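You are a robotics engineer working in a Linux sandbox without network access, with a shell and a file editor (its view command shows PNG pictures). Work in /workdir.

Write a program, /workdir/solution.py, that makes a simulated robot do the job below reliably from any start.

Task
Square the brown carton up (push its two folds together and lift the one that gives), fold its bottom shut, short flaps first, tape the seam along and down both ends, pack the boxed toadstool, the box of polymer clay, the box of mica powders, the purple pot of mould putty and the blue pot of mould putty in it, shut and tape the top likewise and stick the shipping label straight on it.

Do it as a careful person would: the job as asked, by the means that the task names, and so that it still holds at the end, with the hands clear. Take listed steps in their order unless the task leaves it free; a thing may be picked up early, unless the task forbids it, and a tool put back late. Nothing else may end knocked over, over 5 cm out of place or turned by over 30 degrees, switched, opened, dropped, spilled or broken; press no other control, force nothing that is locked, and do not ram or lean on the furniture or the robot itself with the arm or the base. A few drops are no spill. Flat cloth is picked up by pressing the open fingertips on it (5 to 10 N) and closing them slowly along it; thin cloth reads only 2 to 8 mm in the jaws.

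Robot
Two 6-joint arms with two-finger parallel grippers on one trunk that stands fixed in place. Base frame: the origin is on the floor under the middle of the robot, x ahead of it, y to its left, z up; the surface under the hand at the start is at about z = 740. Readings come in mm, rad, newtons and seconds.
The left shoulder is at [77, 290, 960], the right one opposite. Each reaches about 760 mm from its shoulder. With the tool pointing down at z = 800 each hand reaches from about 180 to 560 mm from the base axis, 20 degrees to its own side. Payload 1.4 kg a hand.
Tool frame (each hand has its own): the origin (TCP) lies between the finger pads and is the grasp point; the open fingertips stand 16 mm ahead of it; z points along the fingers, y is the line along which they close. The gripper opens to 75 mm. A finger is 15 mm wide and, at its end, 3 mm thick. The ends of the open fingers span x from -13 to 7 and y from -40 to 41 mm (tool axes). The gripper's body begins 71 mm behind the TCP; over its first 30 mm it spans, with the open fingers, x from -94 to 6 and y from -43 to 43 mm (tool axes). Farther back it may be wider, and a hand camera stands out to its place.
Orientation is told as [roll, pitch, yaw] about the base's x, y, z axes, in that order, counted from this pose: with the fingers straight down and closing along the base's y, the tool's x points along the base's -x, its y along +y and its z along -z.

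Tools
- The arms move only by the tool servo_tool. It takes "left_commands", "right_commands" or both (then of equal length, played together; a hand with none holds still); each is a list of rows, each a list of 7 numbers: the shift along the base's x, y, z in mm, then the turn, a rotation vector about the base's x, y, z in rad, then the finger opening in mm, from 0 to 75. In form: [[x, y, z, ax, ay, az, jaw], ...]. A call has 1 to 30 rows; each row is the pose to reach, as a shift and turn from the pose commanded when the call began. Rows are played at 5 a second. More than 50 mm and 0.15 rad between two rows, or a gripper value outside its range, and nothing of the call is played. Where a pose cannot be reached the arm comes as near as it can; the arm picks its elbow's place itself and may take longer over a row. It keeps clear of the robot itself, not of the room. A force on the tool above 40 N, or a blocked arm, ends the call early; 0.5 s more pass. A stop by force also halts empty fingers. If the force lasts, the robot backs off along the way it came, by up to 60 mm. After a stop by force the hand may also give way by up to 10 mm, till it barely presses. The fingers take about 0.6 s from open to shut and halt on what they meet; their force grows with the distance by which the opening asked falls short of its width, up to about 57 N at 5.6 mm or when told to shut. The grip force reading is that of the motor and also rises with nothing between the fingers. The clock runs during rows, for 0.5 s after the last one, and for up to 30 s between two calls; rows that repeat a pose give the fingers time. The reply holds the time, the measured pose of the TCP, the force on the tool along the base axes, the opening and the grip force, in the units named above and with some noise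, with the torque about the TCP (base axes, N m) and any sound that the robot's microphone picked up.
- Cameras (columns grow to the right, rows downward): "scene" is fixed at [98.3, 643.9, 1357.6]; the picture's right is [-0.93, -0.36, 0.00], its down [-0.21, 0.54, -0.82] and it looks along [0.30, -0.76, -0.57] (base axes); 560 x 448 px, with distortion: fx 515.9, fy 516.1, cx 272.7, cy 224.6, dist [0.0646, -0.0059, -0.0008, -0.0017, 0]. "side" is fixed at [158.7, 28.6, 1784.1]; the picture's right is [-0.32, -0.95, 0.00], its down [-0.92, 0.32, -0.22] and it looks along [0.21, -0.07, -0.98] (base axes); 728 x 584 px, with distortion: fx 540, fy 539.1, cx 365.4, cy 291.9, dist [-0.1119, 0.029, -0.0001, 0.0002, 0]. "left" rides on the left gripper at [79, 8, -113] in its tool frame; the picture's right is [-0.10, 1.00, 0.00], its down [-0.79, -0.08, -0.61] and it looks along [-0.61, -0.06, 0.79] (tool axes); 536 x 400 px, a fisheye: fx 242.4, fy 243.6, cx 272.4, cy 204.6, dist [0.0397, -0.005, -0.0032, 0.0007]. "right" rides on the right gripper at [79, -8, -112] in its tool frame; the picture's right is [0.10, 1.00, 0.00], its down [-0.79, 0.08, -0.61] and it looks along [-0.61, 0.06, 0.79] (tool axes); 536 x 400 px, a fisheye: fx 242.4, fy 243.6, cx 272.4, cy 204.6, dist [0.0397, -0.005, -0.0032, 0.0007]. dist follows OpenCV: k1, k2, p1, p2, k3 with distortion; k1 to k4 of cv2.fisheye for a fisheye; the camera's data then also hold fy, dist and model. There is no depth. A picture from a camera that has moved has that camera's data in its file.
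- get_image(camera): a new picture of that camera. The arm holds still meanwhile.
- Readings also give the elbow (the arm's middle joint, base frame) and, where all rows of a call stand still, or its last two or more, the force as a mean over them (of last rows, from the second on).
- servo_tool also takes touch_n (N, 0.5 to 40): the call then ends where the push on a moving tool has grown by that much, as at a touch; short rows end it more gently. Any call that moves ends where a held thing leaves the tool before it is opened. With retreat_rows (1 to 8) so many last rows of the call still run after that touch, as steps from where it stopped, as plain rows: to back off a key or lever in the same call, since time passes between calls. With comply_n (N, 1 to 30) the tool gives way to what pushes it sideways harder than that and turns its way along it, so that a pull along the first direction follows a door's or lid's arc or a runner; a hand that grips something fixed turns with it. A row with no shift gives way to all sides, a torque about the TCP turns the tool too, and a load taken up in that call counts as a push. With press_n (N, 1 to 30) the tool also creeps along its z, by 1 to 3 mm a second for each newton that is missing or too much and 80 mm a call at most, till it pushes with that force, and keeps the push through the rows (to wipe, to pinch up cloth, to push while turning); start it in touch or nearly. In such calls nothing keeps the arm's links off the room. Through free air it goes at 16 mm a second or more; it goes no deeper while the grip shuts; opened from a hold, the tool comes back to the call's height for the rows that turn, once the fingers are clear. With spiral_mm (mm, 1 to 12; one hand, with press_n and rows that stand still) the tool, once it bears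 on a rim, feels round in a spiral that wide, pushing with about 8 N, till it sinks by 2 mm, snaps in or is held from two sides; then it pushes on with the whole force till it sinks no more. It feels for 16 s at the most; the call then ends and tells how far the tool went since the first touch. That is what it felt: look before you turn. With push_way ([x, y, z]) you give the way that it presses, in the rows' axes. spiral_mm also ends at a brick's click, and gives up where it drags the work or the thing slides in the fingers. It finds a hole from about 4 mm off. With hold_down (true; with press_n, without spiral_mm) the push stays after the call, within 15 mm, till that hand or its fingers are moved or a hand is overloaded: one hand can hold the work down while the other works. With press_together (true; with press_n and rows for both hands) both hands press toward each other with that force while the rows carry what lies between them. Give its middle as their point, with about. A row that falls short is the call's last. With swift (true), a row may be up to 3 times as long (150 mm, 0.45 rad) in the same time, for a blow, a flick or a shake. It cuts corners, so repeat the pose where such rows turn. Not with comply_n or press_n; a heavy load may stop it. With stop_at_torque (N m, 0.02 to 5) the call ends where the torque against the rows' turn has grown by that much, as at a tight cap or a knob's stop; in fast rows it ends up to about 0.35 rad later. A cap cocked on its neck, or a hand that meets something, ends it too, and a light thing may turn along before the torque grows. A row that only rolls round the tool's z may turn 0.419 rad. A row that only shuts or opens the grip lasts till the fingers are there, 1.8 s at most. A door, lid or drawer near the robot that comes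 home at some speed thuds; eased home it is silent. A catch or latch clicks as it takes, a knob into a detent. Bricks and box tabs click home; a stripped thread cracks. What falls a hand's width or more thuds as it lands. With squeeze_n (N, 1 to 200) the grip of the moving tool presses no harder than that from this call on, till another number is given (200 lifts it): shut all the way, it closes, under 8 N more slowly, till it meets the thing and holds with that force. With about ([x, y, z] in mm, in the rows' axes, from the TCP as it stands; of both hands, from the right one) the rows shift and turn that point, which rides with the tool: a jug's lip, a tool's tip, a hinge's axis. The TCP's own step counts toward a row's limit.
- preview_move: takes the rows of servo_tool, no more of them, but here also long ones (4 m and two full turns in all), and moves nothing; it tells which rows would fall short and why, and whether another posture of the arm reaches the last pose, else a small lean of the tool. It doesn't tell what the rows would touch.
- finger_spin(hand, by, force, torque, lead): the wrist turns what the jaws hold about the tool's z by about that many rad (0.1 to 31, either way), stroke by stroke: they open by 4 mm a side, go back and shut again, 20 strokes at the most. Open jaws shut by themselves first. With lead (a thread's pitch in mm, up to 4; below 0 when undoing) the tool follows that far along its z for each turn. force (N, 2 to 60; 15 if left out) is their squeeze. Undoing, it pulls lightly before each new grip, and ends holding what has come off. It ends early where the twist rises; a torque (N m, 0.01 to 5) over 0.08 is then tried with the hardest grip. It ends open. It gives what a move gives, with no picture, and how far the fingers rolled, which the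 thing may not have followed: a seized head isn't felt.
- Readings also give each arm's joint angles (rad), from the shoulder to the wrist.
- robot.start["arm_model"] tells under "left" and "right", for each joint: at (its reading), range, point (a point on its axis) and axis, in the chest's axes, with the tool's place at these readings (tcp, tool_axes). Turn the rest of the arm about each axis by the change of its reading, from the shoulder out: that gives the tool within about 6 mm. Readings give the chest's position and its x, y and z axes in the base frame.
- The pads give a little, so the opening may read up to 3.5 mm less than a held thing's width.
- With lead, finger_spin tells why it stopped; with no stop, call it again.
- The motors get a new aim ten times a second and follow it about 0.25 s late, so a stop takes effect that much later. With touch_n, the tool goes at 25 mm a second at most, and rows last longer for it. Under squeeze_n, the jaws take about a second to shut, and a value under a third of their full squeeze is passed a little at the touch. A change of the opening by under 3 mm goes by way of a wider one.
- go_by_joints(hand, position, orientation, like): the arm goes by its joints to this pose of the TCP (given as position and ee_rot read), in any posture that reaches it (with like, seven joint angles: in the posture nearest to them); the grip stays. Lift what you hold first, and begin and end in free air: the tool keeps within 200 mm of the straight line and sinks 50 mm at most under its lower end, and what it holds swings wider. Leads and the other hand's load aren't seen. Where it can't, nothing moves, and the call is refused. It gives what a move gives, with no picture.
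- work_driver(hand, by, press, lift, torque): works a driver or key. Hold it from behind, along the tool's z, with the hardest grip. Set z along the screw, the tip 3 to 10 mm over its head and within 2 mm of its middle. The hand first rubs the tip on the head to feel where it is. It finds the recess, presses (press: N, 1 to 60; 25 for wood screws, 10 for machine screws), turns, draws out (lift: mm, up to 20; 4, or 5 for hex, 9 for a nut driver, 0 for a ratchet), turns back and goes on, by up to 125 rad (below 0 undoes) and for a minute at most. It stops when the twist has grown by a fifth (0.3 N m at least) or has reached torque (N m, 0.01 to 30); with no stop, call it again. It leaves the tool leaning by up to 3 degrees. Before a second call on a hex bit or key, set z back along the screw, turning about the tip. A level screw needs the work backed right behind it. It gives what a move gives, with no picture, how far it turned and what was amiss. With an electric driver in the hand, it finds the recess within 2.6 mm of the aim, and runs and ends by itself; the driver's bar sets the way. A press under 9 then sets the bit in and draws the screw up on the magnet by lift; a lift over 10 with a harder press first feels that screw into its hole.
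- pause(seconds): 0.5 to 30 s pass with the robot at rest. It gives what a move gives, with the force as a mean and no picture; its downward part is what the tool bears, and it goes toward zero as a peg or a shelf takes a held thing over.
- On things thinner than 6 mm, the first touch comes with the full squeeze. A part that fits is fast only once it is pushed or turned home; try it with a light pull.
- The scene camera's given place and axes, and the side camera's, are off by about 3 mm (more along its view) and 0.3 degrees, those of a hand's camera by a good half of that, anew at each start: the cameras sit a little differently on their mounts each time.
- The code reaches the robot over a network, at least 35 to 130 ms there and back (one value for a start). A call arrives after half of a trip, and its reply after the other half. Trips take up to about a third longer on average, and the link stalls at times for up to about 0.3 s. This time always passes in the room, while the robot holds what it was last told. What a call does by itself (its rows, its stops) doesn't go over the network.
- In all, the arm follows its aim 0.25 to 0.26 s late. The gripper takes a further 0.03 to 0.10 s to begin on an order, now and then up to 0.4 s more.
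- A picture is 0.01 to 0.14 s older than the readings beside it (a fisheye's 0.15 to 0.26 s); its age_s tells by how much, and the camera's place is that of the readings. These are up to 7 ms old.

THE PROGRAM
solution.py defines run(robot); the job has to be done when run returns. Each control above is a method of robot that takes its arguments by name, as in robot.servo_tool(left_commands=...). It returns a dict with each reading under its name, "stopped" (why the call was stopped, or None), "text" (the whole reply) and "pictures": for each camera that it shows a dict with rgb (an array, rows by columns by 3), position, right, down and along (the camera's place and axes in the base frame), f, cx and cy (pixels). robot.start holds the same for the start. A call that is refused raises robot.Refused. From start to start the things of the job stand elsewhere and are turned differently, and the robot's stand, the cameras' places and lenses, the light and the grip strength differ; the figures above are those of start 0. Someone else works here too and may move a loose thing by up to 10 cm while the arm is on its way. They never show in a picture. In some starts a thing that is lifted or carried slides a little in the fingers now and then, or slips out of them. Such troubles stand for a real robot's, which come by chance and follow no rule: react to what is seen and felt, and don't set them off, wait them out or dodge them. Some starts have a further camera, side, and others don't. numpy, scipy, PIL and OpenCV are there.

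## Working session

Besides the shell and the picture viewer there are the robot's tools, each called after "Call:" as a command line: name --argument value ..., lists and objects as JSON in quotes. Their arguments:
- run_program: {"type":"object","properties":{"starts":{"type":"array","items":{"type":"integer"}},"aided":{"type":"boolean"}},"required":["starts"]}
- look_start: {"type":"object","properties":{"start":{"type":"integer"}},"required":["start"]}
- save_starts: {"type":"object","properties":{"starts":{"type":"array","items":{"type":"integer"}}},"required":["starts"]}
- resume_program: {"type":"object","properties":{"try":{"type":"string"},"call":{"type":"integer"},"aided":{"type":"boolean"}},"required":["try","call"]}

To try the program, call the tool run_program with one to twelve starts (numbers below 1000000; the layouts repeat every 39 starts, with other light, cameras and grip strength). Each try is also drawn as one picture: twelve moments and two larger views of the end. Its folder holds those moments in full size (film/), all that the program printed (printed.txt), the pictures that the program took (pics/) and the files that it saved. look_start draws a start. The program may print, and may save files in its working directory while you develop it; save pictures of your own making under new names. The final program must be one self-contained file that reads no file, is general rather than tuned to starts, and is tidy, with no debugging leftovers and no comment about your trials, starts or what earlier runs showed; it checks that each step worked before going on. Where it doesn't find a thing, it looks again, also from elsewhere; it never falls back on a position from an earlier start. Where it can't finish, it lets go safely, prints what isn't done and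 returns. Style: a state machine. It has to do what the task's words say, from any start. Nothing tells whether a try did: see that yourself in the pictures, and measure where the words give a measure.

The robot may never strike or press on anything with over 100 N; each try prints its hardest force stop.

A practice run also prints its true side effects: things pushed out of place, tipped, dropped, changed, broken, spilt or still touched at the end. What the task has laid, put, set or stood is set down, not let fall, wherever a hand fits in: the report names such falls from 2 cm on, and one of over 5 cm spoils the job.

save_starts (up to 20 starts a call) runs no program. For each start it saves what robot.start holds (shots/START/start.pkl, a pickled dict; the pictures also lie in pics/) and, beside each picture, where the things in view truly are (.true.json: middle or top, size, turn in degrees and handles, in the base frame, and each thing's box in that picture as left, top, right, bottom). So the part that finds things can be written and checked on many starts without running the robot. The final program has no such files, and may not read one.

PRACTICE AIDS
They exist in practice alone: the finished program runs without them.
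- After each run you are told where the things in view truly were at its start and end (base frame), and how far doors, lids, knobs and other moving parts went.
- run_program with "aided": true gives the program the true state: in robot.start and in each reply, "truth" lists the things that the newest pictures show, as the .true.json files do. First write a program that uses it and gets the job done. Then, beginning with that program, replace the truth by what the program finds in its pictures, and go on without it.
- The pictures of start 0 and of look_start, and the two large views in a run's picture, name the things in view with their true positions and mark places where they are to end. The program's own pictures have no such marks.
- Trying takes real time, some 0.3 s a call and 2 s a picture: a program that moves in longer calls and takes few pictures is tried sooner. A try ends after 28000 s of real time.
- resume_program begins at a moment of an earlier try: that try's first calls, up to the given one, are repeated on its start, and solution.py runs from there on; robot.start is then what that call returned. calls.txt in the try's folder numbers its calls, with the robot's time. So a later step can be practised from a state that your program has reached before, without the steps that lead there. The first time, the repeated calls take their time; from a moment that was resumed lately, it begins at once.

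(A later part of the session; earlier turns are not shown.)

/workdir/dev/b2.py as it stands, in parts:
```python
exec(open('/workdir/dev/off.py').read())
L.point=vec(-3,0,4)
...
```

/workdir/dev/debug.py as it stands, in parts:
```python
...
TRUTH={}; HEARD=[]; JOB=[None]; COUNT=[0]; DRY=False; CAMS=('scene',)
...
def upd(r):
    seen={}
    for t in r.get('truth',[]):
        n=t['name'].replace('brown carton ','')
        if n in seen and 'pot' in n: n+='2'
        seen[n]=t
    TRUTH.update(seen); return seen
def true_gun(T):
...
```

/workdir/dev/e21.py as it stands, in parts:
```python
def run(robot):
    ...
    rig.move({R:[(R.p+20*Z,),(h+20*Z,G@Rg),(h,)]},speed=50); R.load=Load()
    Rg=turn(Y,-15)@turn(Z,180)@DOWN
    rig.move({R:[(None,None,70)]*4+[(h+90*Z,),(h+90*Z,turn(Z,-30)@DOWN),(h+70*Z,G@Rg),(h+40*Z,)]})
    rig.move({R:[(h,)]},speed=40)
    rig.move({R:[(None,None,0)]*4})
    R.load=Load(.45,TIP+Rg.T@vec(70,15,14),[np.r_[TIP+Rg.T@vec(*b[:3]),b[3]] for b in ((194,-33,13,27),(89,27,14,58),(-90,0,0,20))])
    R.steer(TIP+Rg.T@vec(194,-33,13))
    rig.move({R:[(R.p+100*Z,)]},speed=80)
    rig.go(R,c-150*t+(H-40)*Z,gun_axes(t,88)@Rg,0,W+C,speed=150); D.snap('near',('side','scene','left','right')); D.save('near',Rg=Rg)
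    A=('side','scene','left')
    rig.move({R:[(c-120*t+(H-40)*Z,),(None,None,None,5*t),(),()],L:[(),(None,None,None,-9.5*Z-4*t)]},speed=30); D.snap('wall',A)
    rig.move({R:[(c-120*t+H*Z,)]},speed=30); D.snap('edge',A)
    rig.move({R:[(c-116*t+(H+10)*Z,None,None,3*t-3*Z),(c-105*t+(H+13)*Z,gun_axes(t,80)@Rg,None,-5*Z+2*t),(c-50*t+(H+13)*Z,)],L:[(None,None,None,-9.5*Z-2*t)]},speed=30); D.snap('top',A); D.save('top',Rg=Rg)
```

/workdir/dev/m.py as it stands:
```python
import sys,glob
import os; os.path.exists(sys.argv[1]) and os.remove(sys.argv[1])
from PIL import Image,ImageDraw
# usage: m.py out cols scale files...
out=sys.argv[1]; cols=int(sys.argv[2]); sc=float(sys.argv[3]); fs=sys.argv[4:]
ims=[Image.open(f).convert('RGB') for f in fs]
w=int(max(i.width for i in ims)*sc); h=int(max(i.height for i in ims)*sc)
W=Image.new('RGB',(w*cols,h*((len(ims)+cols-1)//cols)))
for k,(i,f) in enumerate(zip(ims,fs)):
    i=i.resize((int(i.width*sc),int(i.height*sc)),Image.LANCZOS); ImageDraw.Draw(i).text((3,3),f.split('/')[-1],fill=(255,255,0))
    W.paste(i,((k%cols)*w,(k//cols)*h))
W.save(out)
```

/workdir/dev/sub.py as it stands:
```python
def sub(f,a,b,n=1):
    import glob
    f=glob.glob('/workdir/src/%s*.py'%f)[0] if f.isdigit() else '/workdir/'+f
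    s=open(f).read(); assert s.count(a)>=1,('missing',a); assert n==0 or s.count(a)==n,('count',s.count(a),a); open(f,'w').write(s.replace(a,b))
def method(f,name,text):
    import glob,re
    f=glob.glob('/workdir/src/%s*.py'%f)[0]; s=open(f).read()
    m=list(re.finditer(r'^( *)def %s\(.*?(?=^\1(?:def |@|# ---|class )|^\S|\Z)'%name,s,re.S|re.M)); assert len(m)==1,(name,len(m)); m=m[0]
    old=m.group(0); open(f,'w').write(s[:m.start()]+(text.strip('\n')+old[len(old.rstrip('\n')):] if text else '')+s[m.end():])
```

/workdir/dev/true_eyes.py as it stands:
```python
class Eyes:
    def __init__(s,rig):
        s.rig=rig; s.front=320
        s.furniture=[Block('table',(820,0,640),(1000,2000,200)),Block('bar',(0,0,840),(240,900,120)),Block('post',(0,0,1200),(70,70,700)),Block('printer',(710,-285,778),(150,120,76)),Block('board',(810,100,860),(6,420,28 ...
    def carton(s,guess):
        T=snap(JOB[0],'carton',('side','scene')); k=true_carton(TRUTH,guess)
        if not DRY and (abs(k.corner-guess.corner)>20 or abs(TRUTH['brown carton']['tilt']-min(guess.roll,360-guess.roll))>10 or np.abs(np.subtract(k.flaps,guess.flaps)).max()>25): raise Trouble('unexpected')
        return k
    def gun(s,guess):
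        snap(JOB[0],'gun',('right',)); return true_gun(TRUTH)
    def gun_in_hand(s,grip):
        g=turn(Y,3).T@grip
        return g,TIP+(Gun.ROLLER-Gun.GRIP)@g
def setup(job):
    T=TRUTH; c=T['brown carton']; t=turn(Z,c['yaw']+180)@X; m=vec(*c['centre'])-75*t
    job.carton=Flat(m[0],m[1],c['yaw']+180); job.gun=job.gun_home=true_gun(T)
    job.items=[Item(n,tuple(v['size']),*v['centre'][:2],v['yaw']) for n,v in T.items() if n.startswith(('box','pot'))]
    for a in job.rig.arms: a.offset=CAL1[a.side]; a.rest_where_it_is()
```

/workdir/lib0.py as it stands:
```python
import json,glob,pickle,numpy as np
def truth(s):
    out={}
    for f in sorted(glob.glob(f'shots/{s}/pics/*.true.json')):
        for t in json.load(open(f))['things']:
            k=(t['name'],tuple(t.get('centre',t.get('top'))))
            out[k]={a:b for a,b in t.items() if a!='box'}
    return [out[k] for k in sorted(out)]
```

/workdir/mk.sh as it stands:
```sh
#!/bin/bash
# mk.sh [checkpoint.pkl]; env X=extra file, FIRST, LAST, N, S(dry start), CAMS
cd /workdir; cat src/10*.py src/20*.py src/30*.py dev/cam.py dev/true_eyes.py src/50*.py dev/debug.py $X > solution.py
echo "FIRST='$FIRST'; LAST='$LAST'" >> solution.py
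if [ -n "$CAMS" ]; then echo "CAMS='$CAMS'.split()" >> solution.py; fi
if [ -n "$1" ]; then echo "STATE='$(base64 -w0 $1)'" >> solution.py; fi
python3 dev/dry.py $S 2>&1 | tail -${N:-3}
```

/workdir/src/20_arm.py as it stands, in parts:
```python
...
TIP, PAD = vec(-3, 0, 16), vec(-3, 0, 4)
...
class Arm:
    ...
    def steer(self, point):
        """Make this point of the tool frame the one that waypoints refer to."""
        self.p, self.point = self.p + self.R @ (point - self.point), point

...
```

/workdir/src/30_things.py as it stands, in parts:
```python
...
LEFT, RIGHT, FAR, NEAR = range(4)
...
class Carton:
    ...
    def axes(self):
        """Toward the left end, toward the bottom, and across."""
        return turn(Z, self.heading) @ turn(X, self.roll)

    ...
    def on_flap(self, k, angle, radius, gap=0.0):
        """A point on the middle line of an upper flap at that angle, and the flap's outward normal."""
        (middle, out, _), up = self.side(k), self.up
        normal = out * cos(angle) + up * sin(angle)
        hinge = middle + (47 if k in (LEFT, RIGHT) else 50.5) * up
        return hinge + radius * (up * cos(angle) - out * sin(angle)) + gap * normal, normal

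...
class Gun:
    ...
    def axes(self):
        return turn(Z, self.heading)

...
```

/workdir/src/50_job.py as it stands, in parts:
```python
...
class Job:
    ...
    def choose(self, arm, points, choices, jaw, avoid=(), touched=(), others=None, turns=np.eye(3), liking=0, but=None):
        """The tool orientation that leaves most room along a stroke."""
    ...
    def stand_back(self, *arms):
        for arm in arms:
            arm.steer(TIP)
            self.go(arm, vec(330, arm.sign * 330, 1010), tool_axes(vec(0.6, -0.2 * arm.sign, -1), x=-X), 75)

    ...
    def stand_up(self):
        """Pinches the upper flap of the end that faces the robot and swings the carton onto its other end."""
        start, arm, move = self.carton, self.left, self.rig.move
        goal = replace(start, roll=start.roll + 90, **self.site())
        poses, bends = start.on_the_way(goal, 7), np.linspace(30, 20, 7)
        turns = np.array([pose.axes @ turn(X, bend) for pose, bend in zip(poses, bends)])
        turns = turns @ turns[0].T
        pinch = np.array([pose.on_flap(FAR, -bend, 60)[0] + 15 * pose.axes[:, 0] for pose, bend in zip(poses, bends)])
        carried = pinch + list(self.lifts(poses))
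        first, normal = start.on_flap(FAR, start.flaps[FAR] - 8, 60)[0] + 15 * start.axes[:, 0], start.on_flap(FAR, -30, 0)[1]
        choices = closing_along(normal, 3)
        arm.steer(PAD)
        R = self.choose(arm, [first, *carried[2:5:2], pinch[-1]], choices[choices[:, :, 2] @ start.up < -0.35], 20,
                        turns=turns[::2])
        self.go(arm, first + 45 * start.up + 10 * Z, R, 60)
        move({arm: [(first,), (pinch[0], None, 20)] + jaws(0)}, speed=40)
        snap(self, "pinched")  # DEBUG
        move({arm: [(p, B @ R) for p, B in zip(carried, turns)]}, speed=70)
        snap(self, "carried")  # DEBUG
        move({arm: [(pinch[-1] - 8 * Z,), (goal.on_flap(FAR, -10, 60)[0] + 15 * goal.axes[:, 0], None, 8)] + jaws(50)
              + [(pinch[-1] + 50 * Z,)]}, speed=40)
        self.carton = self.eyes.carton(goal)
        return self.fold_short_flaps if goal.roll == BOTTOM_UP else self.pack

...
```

Call:
resume_program --try "038_start1" --call 23 --aided true

```text
start 1: the program ran to its end; ended at 111 s after 23 calls; force stops 0; side effects: none; picture: runs/041_start1/film.png
truly, at the start (base frame, mm): brown carton middle [505.0, 35.0, 742.0], turned -90.0 degrees; boxed toadstool middle [611.0, 346.0, 761.0], turned 155.0 degrees; brown carton inside top [460.0, 35.0, 818.0], turned -90.0 degrees; box of polymer clay middle [553.0, 222.0, 757.0], turned -32.0 degrees; box of mica powders middle [638.0, 186.0, 756.0], turned -100.0 degrees; pot of mould putty middle [460.0, 227.0, 761.0], turned 107.0 degrees; pot of mould putty middle [417.0, 336.0, 761.0], turned 16.0 degrees; shipping label middle [675.0, -285.0, 815.0], turned -90.0 degrees; brown carton left bottom flap middle [420.0, 65.0, 748.0],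 turned to 0.0 degrees (shut 90.0, open 0.0); red tape gun middle [469.0, -378.0, 769.0], turned 6.0 degrees; brown carton front bottom flap middle [416.0, 35.0, 742.0], turned to 0.0 degrees (shut 90.0, open 0.0); brown carton left wall middle [505.0, 65.0, 748.0], turned to 2.0 degrees (shut 90.0, open 0.0); brown carton left top flap middle [590.0, 65.0, 748.0], turned to 0.0 degrees (shut 90.0, open 0.0); brown carton right bottom flap middle [420.0, -145.0, 744.0], turned to -0.0 degrees (shut 90.0, open 0.0); brown carton front top flap middle [594.0, 35.0, 742.0], turned to 0.0 degrees (shut 90.0, open 0.0); brown carton back bottom flap middle [416.0, -115.0, 751.0], turned to 0.0 degrees (shut 90.0, open 0.0)
truly, at the end (base frame, mm): brown carton middle [457.0, -184.0, 866.0], turned -17.0 degrees; boxed toadstool middle [611.0, 346.0, 761.0], turned 155.0 degrees; brown carton inside top [480.0, -111.0, 911.0], turned -17.0 degrees; box of polymer clay middle [553.0, 222.0, 757.0], turned -32.0 degrees; box of mica powders middle [639.0, 195.0, 756.0], turned -101.0 degrees; pot of mould putty middle [460.0, 227.0, 761.0], turned 107.0 degrees; pot of mould putty middle [417.0, 336.0, 761.0], turned 16.0 degrees; shipping label middle [675.0, -285.0, 815.0], turned -90.0 degrees; brown carton front bottom flap middle [457.0, -185.0, 955.0], turned to -0.8 degrees (shut 90.0, open 0.0); brown carton left bottom flap middle [405.0, -89.0, 942.0], turned to 40.8 degrees (shut 90.0, open 0.0); brown carton left wall middle [381.0, -80.0, 866.0], turned to 86.9 degrees (shut 90.0, open 0.0); brown carton front top flap middle [457.0, -184.0, 778.0], turned to 0.3 degrees (shut 90.0, open 0.0); red tape gun middle [485.0, -424.0, 769.0], turned 46.0 degrees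; brown carton right bottom flap middle [552.0, -131.0, 927.0], turned to 68.2 degrees (shut 90.0, open 0.0); brown carton left top flap middle [381.0, -81.0, 782.0], turned to 0.2 degrees (shut 90.0, open 0.0); brown carton back bottom flap middle [511.0, -36.0, 955.0], turned to -5.8 degrees (shut 90.0, open 0.0)
truly, parts that move: brown carton left bottom flap turns from 90 (shut) to 0 (open) degrees: 0 at the start, 0 to 76.2 on the way, 40.8 at the end; brown carton front bottom flap turns from 90 (shut) to 0 (open) degrees: 0 at the start, -0.8 to 0.2 on the way, -0.8 at the end; brown carton left wall turns from 90 (shut) to 0 (open) degrees: 2 at the start, 2 to 87.4 on the way, 86.9 at the end; brown carton left top flap turns from 90 (shut) to 0 (open) degrees: 0 at the start, 0 to 0.2 on the way, 0.2 at the end; brown carton right bottom flap turns from 90 (shut) to 0 (open) degrees: -0 at the start, -0 to 127.5 on the way, 68.2 at the end; brown carton front top flap turns from 90 (shut) to 0 (open) degrees: 0 at the start, 0 to 1.3 on the way, 0.3 at the end; brown carton back bottom flap turns from 90 (shut) to 0 (open) degrees: 0 at the start, -17.3 to 0 on the way, -5.8 at the end; brown carton right wall turns from 90 (shut) to 0 (open) degrees: 77.7 at the start, 61.5 to 87.4 on the way, 86.9 at the end
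6 pinched bb=-17 lw=73 (505,17,751|87,7) l(3,-4,10)w3 r(1,0,-4)w10 
7 carried bb=-9 lw=62 (378,-87,891|139,101) l(-5,1,-4)w2 r(3,0,-4)w10 
8 carton bb=-6 (378,-95,866|147,90) l(0,-1,-1)w50 r(2,0,-4)w10 
CK 35 fold_short_flaps
9 bent bb=-7 bt=5 lb=76 lw=87 rb=128 (460,-174,866|167,90) l(17,-15,53)w44 r(17,-11,-5)w0 
10 carton bb=-6 lb=41 lw=87 rb=68 (457,-184,866|163,90) l(-1,1,1)w75 r(-2,0,0)w75 
TROUBLE unexpected [('fold_short_flaps', 864), ('carton', 635)]
```

```bash
cd /workdir && python3 dev/m.py /tmp/m.png 3 0.8 runs/041_start1/s06*scene.png runs/041_start1/s07*scene.png runs/041_start1/s08*scene.png runs/041_start1/s09*scene.png runs/041_start1/film/*0[6-8]*.png; ls runs/041_start1/film; cat runs/041_start1/calls.txt | tail -22
```

```text
00_50s.png
01_50s.png
02_63s.png
03_67s.png
04_73s.png
05_73s.png
06_85s.png
07_94s.png
08_94s.png
09_104s.png
10_111s.png
11_111s.png
25 56.7 s servo_tool
26 59.4 s servo_tool
27 62.8 s servo_tool
28 66.8 s servo_tool
29 66.9 s get_image
30 71.1 s servo_tool
31 72.7 s servo_tool
32 72.8 s get_image
33 77.0 s servo_tool
34 77.0 s get_image
35 77.2 s get_image
36 81.3 s servo_tool
37 85.2 s servo_tool
38 88.3 s servo_tool
39 94.2 s servo_tool
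40 94.2 s get_image
41 97.5 s servo_tool
42 104.1 s servo_tool
43 108.0 s servo_tool
44 111.0 s servo_tool
45 111.1 s get_image
46 111.2 s get_image
```

View /tmp/m.png

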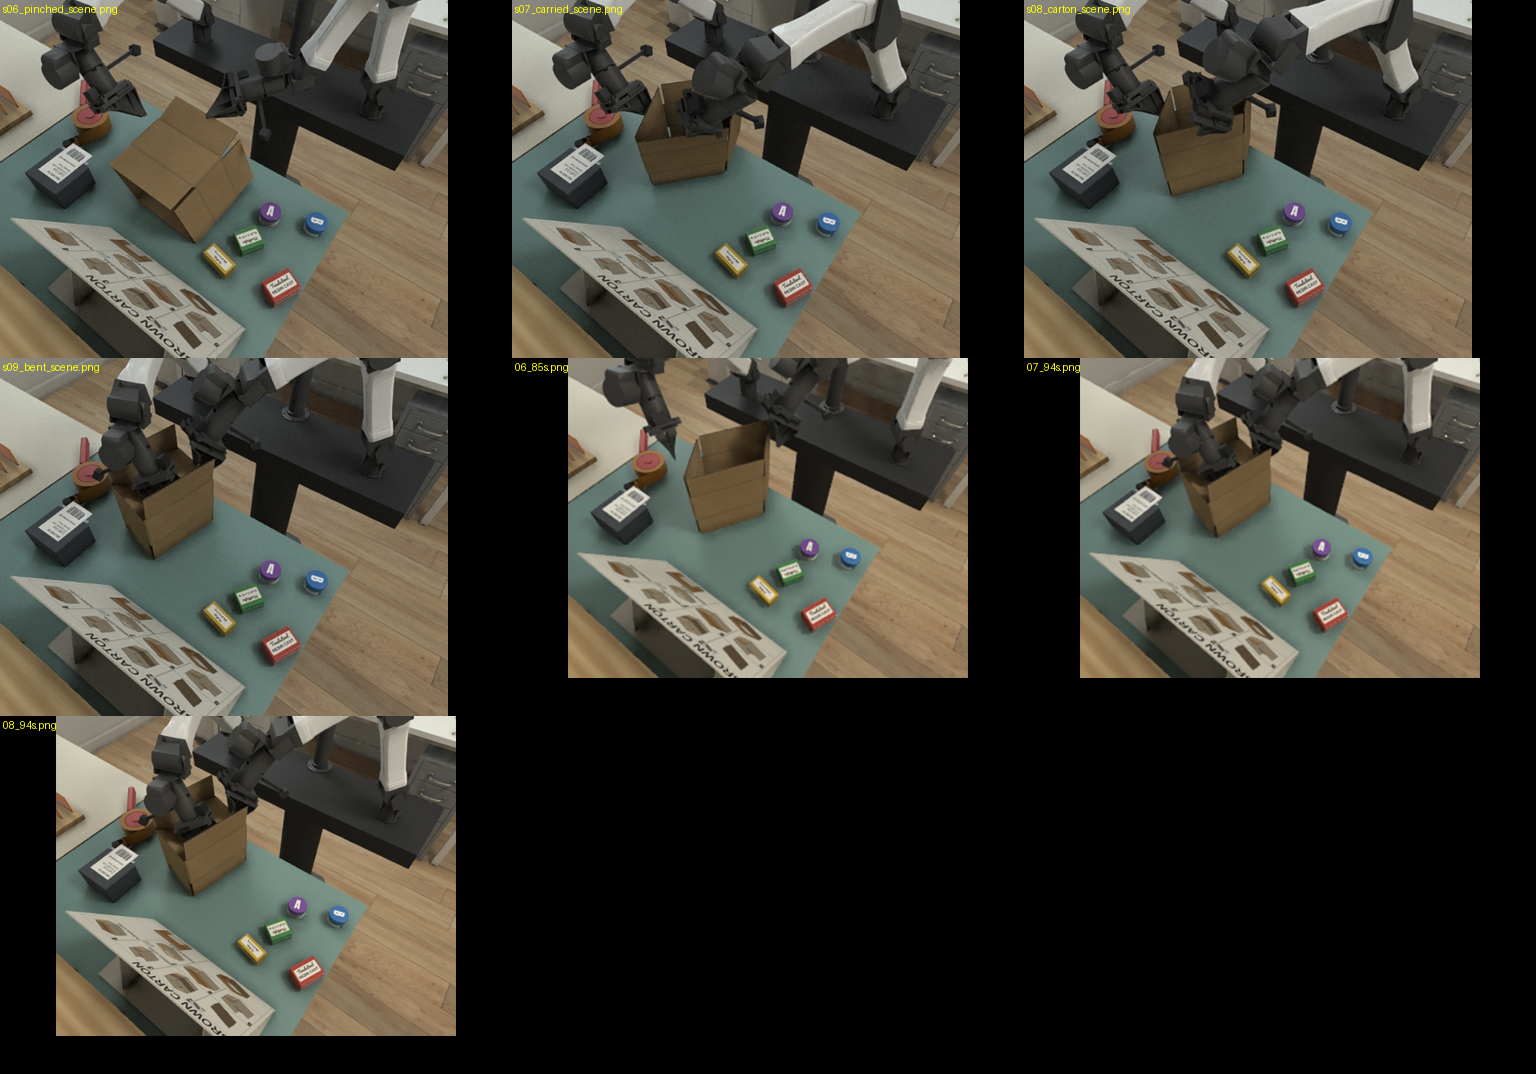

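```bash
cd /workdir && cat > /tmp/ed.py <<'EOF'
import sys; sys.path.insert(0,'/workdir/dev')
from sub import *
sub('50','np.linspace(30, 20, 7)','np.linspace(30, 10, 7)')
sub('50','''        arm.steer(PAD)
        R = self.choose(arm, [first''','''        self.stand_back(self.right)
        arm.steer(PAD)
        R = self.choose(arm, [first''')
sub('50','(pinch[-1] - 8 * Z,), (goal.on_flap(FAR, -10, 60)[0] + 15 * goal.axes[:, 0], None, 8)]','(pinch[-1] - 4 * Z,), ()]')
sub('dev/debug.py','''    TRUTH.update(seen); return seen''','''    for n in ('right wall','back wall'):
        if n in seen and 'left wall' not in seen: seen['left wall']={'now':seen[n]['now']}
    TRUTH.update(seen); return seen''')
sub('dev/true_eyes.py',"('side','scene')","('side','scene','left','right')")
EOF
python3 /tmp/ed.py; grep -h "back wall" runs/03[6-8]*/printed.txt | head -3; python3 - <<'EOF'
import sys; sys.path.insert(0,'/workdir')
from lib0 import truth
for t in truth(0):
    if 'wall' in t['name']: print(t)
EOF
FIRST=stand_up LAST=fold_long_flaps N=2 ./mk.sh runs/038_start1/ck_23.pkl
```

```text
{'name': 'brown carton back wall', 'centre': [316.0, -262.0, 751.0], 'moves': 'turns', 'axis': [-1.0, -0.08, 0.0], 'pivot': [325.0, -367.0, 749.0], 'now': 178.0, 'shut_open': [90.0, 0.0]}
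{'name': 'brown carton left wall', 'centre': [302.0, -83.0, 748.0], 'moves': 'turns', 'axis': [-1.0, -0.08, 0.0], 'pivot': [308.0, -158.0, 749.0], 'now': 2.0, 'shut_open': [90.0, 0.0]}
  rated fold_short_flaps right 1.06 [ 0.5  0.2 -0.9] [-0.1 -1.  -0.2]
time 54.2 cpu 2.162360191345215
```

Call:
resume_program --try "038_start1" --call 23 --aided true

```text
start 1: the program ran to its end; ended at 111 s after 28 calls; force stops 0; side effects: none; picture: runs/042_start1/film.png
truly, at the start (base frame, mm): brown carton middle [505.0, 35.0, 742.0], turned -90.0 degrees; boxed toadstool middle [611.0, 346.0, 761.0], turned 155.0 degrees; brown carton inside top [460.0, 35.0, 818.0], turned -90.0 degrees; box of polymer clay middle [553.0, 222.0, 757.0], turned -32.0 degrees; box of mica powders middle [638.0, 186.0, 756.0], turned -100.0 degrees; pot of mould putty middle [460.0, 227.0, 761.0], turned 107.0 degrees; pot of mould putty middle [417.0, 336.0, 761.0], turned 16.0 degrees; shipping label middle [675.0, -285.0, 815.0], turned -90.0 degrees; brown carton left bottom flap middle [420.0, 65.0, 748.0], turned to 0.0 degrees (shut 90.0, open 0.0); red tape gun middle [469.0, -378.0, 769.0], turned 6.0 degrees; brown carton front bottom flap middle [416.0, 35.0, 742.0], turned to 0.0 degrees (shut 90.0, open 0.0); brown carton left wall middle [505.0, 65.0, 748.0], turned to 2.0 degrees (shut 90.0, open 0.0); brown carton left top flap middle [590.0, 65.0, 748.0], turned to 0.0 degrees (shut 90.0, open 0.0); brown carton right bottom flap middle [420.0, -145.0, 744.0], turned to -0.0 degrees (shut 90.0, open 0.0); brown carton front top flap middle [594.0, 35.0, 742.0], turned to 0.0 degrees (shut 90.0, open 0.0); brown carton back bottom flap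 middle [416.0, -115.0, 751.0], turned to 0.0 degrees (shut 90.0, open 0.0)
truly, at the end (base frame, mm): brown carton middle [491.0, -158.0, 866.0], turned -30.0 degrees; boxed toadstool middle [611.0, 346.0, 761.0], turned 155.0 degrees; brown carton inside top [529.0, -91.0, 911.0], turned -30.0 degrees; box of polymer clay middle [553.0, 222.0, 757.0], turned -32.0 degrees; box of mica powders middle [639.0, 195.0, 756.0], turned -101.0 degrees; pot of mould putty middle [460.0, 227.0, 761.0], turned 107.0 degrees; pot of mould putty middle [417.0, 336.0, 761.0], turned 16.0 degrees; shipping label middle [675.0, -285.0, 815.0], turned -90.0 degrees; brown carton front bottom flap middle [492.0, -157.0, 955.0], turned to 1.4 degrees (shut 90.0, open 0.0); brown carton left bottom flap middle [448.0, -45.0, 951.0], turned to 1.3 degrees (shut 90.0, open 0.0); red tape gun middle [485.0, -424.0, 769.0], turned 46.0 degrees; brown carton front top flap middle [491.0, -158.0, 778.0], turned to -1.5 degrees (shut 90.0, open 0.0); brown carton left wall middle [447.0, -44.0, 866.0], turned to 80.7 degrees (shut 90.0, open 0.0); brown carton right bottom flap middle [632.0, -152.0, 951.0], turned to -1.3 degrees (shut 90.0, open 0.0); brown carton right wall middle [632.0, -151.0, 866.0], turned to 80.7 degrees (shut 90.0, open 0.0); brown carton left top flap middle [447.0, -44.0, 782.0], turned to 0.2 degrees (shut 90.0, open 0.0)
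truly, parts that move: brown carton left bottom flap turns from 90 (shut) to 0 (open) degrees: 0 at the start, 0 to 1.3 on the way, 1.3 at the end; brown carton front bottom flap turns from 90 (shut) to 0 (open) degrees: 0 at the start, 0 to 7 on the way, 1.4 at the end; brown carton left wall turns from 90 (shut) to 0 (open) degrees: 2 at the start, 2 to 80.7 on the way, 80.7 at the end; brown carton left top flap turns from 90 (shut) to 0 (open) degrees: 0 at the start, 0 to 0.2 on the way, 0.2 at the end; brown carton right bottom flap turns from 90 (shut) to 0 (open) degrees: -0 at the start, -2.1 to -0 on the way, -1.3 at the end; brown carton front top flap turns from 90 (shut) to 0 (open) degrees: 0 at the start, -1.5 to 1.4 on the way, -1.5 at the end; brown carton back bottom flap turns from 90 (shut) to 0 (open) degrees: 0 at the start, -17.6 to 0 on the way, -5.7 at the end; brown carton right wall turns from 90 (shut) to 0 (open) degrees: 77.7 at the start, 72 to 80.7 on the way, 80.7 at the end
6 pinched bb=-18 lw=74 (506,15,750|88,6) l(2,-3,9)w3 r(-2,-1,1)w75 
7 carried bb=-8 lw=72 (405,-103,868|140,90) l(-1,4,1)w2 r(-2,-1,1)w75 
8 carton bb=-6 lw=72 (406,-104,866|140,90) l(1,2,-1)w50 r(-2,-1,1)w75 
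CK 38 fold_short_flaps
9 bent bb=-6 bt=4 fb=7 lw=79 (496,-180,884|151,88) l(-28,26,-26)w44 r(27,-34,12)w0 
10 carton lw=81 (491,-158,866|150,90) l(-1,0,0)w75 r(0,0,1)w75 
TROUBLE unexpected [('fold_short_flaps', 865), ('carton', 635)]
```

```bash
cd /workdir && sed -i "s/seen\['left wall'\]={'now':seen\[n\]\['now'\]}/seen['left wall']={'now':seen[n]['now'] if n[0]=='r' else 180-seen[n]['now']}/" dev/debug.py; ls runs/042_start1/film; python3 dev/m.py /tmp/m.png 3 0.9 runs/042_start1/s08*side.png runs/042_start1/film/0[6-8]*.png runs/042_start1/s09*scene.png; tail -12 runs/042_start1/calls.txt
```

```text
00_50s.png
01_50s.png
02_62s.png
03_69s.png
04_69s.png
05_75s.png
06_80s.png
07_95s.png
08_95s.png
09_104s.png
10_111s.png
11_111s.png
40 87.0 s servo_tool
41 88.8 s servo_tool
42 94.7 s servo_tool
43 94.8 s get_image
44 98.6 s servo_tool
45 104.0 s servo_tool
46 108.4 s servo_tool
47 110.8 s servo_tool
48 110.8 s get_image
49 111.0 s get_image
50 111.1 s get_image
51 111.2 s get_image
```

View /tmp/m.png

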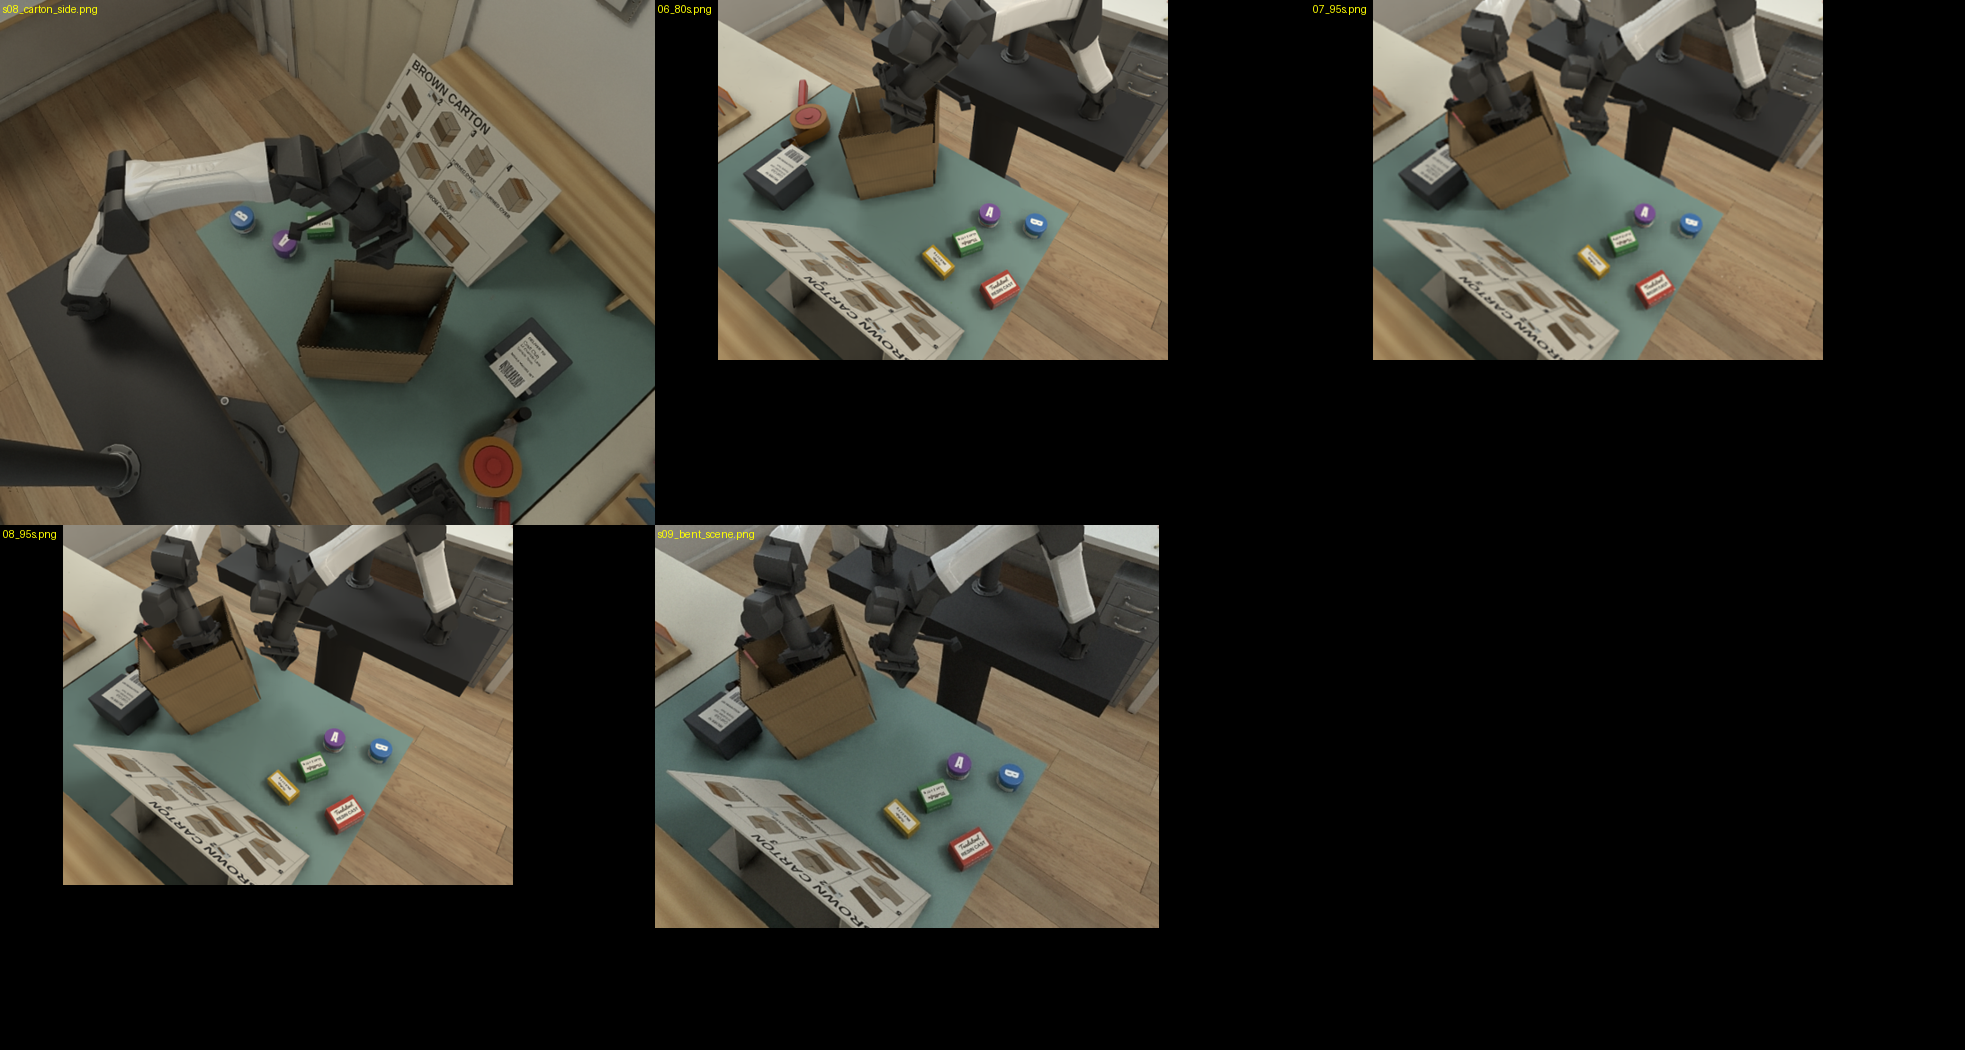

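```bash
cd /workdir && grep -l "lb=" runs/0[0-3]*/printed.txt | head -5; for i in 5 6 7 8; do echo "--- e$i"; cat dev/e$i.py | cut -c1-220; done | head -120
```

```text
--- e5
def gun_axes(t,phi):
    c,s=math.cos(math.radians(phi)),math.sin(math.radians(phi)); u=-(t*c+Z*s); v=Z*c-t*s
    return np.column_stack([u,v,np.cross(u,v)])
def run(robot):
    rig=Rig(robot); L,R=rig.arms; D=Dbg(rig)
    for a in rig.arms: a.offset=CAL1[a.side]; a.aim_q=a.true_angles(); a.p,a.R=a.pose()
    G=turn(Z,6); hub=vec(469,-378,769)+G@vec(37,9,0); Rg=turn(Y,-10)@DOWN
    g=vec(-89,-27,-14); h=hub+G@g
    rig.move({R:[(h+100*Z,G@Rg,60),(h+40*Z,)],L:[(vec(505,115,800),tool_axes(vec(.3,-.5,-.8),x=-X+Y),0)]})
    rig.move({R:[(h,)],L:[(vec(505,115,748),None,None,-8*Z)]},speed=40)
    rig.move({R:[(None,None,0)]*4})
    R.load=(.35,TIP+Rg.T@vec(70,15,14))
    G=turn(Z,62); hub=hub-30*X; h=hub+G@g
    rig.move({R:[(R.p+20*Z,),(h+20*Z,G@Rg),(h,)]},speed=50); R.load=None
    Rg=turn(Y,-15)@turn(Z,180)@DOWN
    rig.move({R:[(None,None,70)]*4+[(h+90*Z,),(h+90*Z,turn(Z,-30)@DOWN),(h+70*Z,G@Rg),(h+40*Z,)]})
    rig.move({R:[(h,)]},speed=40); D.snap('regrasp',('right','side'))
    rig.move({R:[(None,None,0)]*4})
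    R.load=(.35,TIP+Rg.T@vec(70,15,14))
    R.steer(TIP+Rg.T@vec(194,-33,13))
    rig.move({R:[(R.p+120*Z,)]},speed=80)
    t=unit([-.5,.87,0]); a=vec(540,-180,764)
    rig.move({R:[(a+130*Z,gun_axes(t,60)@Rg),(a+20*Z,)]}); D.snap('above',('side','left','right'))
    rig.move({R:[(a,None,None,-6*Z)]},speed=20); D.snap('down',('side','right'))
    for k in range(2):
        rig.move({R:[(R.p+t*50,)]},speed=40); D.snap('pull',('side','right'))
    rig.move({R:[(R.p+t*40+Z*30,None,None,0*Z)]},speed=40); D.snap('lift',('side','right'))
    rig.move({R:[(R.p+t*12-Z*30,None,None,-6*Z)]},speed=40); D.snap('down',('side','right'))
    for phi in (100,120,130,138):
        rig.move({R:[(None,gun_axes(t,phi)@Rg)]},spin=.3); D.snap('tilt%d'%phi,('side','right'))
    rig.move({R:[(R.p+40*Z,None,None,0*Z),(R.p+80*Z,gun_axes(t,90)@Rg)]},speed=40); T=D.snap('up',('side','right','scene'))
    print([t for n,t in T.items() if 'tape' in n])
--- e6
def run(robot):
    robot,rig,L,R,D=begin(robot)
    G=turn(Z,6); hub=vec(469,-378,769)+G@vec(37,9,0); Rg=turn(Y,-10)@DOWN
    g=vec(-89,-27,-14); h=hub+G@g
    rig.move({R:[(h+100*Z,G@Rg,60),(h+40*Z,)]})
    rig.move({R:[(h,)]},speed=40)
    rig.move({R:[(None,None,0)]*4})
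    R.load=(.35,TIP+Rg.T@vec(70,15,14))
    G=turn(Z,62); hub=hub-30*X; h=hub+G@g
    rig.move({R:[(R.p+20*Z,),(h+20*Z,G@Rg),(h,)]},speed=50); R.load=None
    Rg=turn(Y,-15)@turn(Z,180)@DOWN
    rig.move({R:[(None,None,70)]*4+[(h+90*Z,),(h+90*Z,turn(Z,-30)@DOWN),(h+70*Z,G@Rg),(h+40*Z,)]})
    rig.move({R:[(h,)]},speed=40)
    rig.move({R:[(None,None,0)]*4})
    R.load=(.45,TIP+Rg.T@vec(70,15,14))
    R.steer(TIP+Rg.T@vec(194,-33,13))
    rig.move({R:[(R.p+120*Z,)]},speed=80)
    t=unit([-.5,.87,0]); a=vec(540,-150,764)
    rig.move({R:[(a+130*Z,gun_axes(t,60)@Rg),(a+20*Z,)],L:[(vec(470,60,900),tool_axes(vec(.1,-.45,-.8),x=-Y),75)]}); D.save('above',Rg=Rg); D.snap('above',('scene','left'))
    rig.move({R:[(a,None,None,-18*Z)]+[()]*10},speed=20); D.snap('down',('scene','left'))
    rig.move({R:[(R.p+t*60,)]},speed=30); D.snap('pull',('scene','left'))
    rig.move({R:[(None,None,None,0*Z)]*5+[(R.p+Z*40,)]},speed=30); D.snap('lift',('scene','left'))
    t=-X; a=vec(*D.T['left wall']['centre'][:2],762)+15*X
    rig.move({L:[(vec(400,330,950),DOWN)]})
    rig.move({R:[(a+40*Z,gun_axes(t,60)@Rg)]})
    rig.move({R:[(a,None,None,-12*Z)]+[()]*10},speed=20); D.snap('down',('scene',))
    rig.move({R:[(R.p+t*60,)]},speed=30); D.snap('pull',('scene',))
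    rig.move({R:[(None,None,None,0*Z)]*5+[(R.p+Z*40,)]},speed=30); D.snap('lift',('scene',))
--- e7
def run(robot):
    robot,rig,L,R,D=begin(robot); Rg=D.more['Rg']
    t=unit([-.5,.87,0]); a=vec(520,-50,764)
    rig.move({R:[(a+20*Z,)],L:[(vec(470,170,900),tool_axes(vec(.1,-.65,-.7),x=-Y),75)]})
    rig.move({R:[(a,None,None,-7*Z)]},speed=20); D.snap('down',('scene','left')); print(D.T['red tape gun'])
    rig.move({R:[(None,turn(t,-10)@gun_axes(t,60)@Rg)]},spin=.05); D.snap('rock',('scene','left')); print(D.T['red tape gun'])
    rig.move({R:[(R.p+t*60,turn(t,0)@gun_axes(t,60)@Rg)]},speed=15); D.snap('pull',('scene','left'))
    rig.move({R:[(None,None,None,0*Z)]*5+[(R.p+Z*40,)]},speed=30); D.snap('lift',('scene','left'))
    t=-X; a=vec(*D.T['left wall']['centre'][:2],762)+15*X
    rig.move({L:[(vec(400,330,950),DOWN)]})
    rig.move({R:[(a+40*Z,turn(t,3)@gun_axes(t,60)@Rg)]})
    rig.move({R:[(a,None,None,-7*Z)]},speed=20); D.snap('down',('scene',)); print(D.T['red tape gun'])
    rig.move({R:[(None,turn(t,-10)@gun_axes(t,60)@Rg)]},spin=.05); D.snap('rock',('scene',)); print(D.T['red tape gun'])
    rig.move({R:[(R.p+t*60,gun_axes(t,40)@Rg)]},speed=15); D.snap('pull',('scene',))
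    rig.move({R:[(None,None,None,0*Z)]*5+[(R.p+Z*40,)]},speed=30); D.snap('lift',('scene',))
--- e8
def run(robot):
    robot,rig,L,R,D=begin(robot)
    x=505; yl=140
    RL=tool_axes(vec(0,-.57,-.82),x=-X); RR=tool_axes(vec(0,.55,-.8),x=-X)
    rig.move({L:[(vec(x,yl+12,860),RL,0),(vec(x,yl+12,750),)],R:[(vec(x,yl-372,860),RR,10),(vec(x,yl-372,750),)]})
    rig.move({L:[(vec(x,yl+12,740),None,None,-4*Z)],R:[(vec(x,yl-372,745),None,None,-4*Z)]},speed=30)
    rig.move({L:[(vec(x,yl+3,740),None,None,-4*Z-4*Y)],R:[(vec(x,yl-360,745),None,None,-4*Z+8*Y)]},speed=10)
    rig.move({R:[(vec(x,yl-360,765),None,None,8*Y)]},speed=20)
    for f in (15,20,25):
        rig.move({L:[(None,None,None,-Y*(f-4)-6*Z)],R:[(vec(x,yl-360,755+f),None,None,Y*f-Z*f*.08)]},speed=4)
        T=D.snap('push%d'%f,('side',))
        if D.T['left wall']['now']>8: break
    def arc(a,f=Y*2): return (vec(x,yl-210-150*math.cos(math.radians(a))-3,742+150*math.sin(math.radians(a))-min(a,60)/8),None,None,f)
    rig.move({R:[arc(30)],L:[(None,None,None,-2*Y-4*Z)]},speed=40)
    rig.move({R:[arc(a) for a in range(35,96,5)]},speed=60)
    D.snap('a95',('scene',))
    rig.move({R:[arc(95,-3*Z)]*2,L:[(None,None,None,0*Y),(L.p+Y*10+Z*40,),(L.p+Y*140+Z*130-X*90,)]},speed=100)
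    D.save('a95'); D.snap('left off',('scene',))
    for top in (115,130,145,160):
        rig.move({R:[arc(a,-2*Z) for a in range(top-15,top+1,5)]},speed=60); D.snap('a%d'%top,('scene',))
    rig.move({R:[arc(a,0*Z) for a in range(top,85,-10)]+[(arc(90)[0]+40*Z,)]},speed=60); D.snap('rel',('scene',))
    for k in range(3):
        robot.pause(seconds=5); D.snap('rel',('scene',))
```

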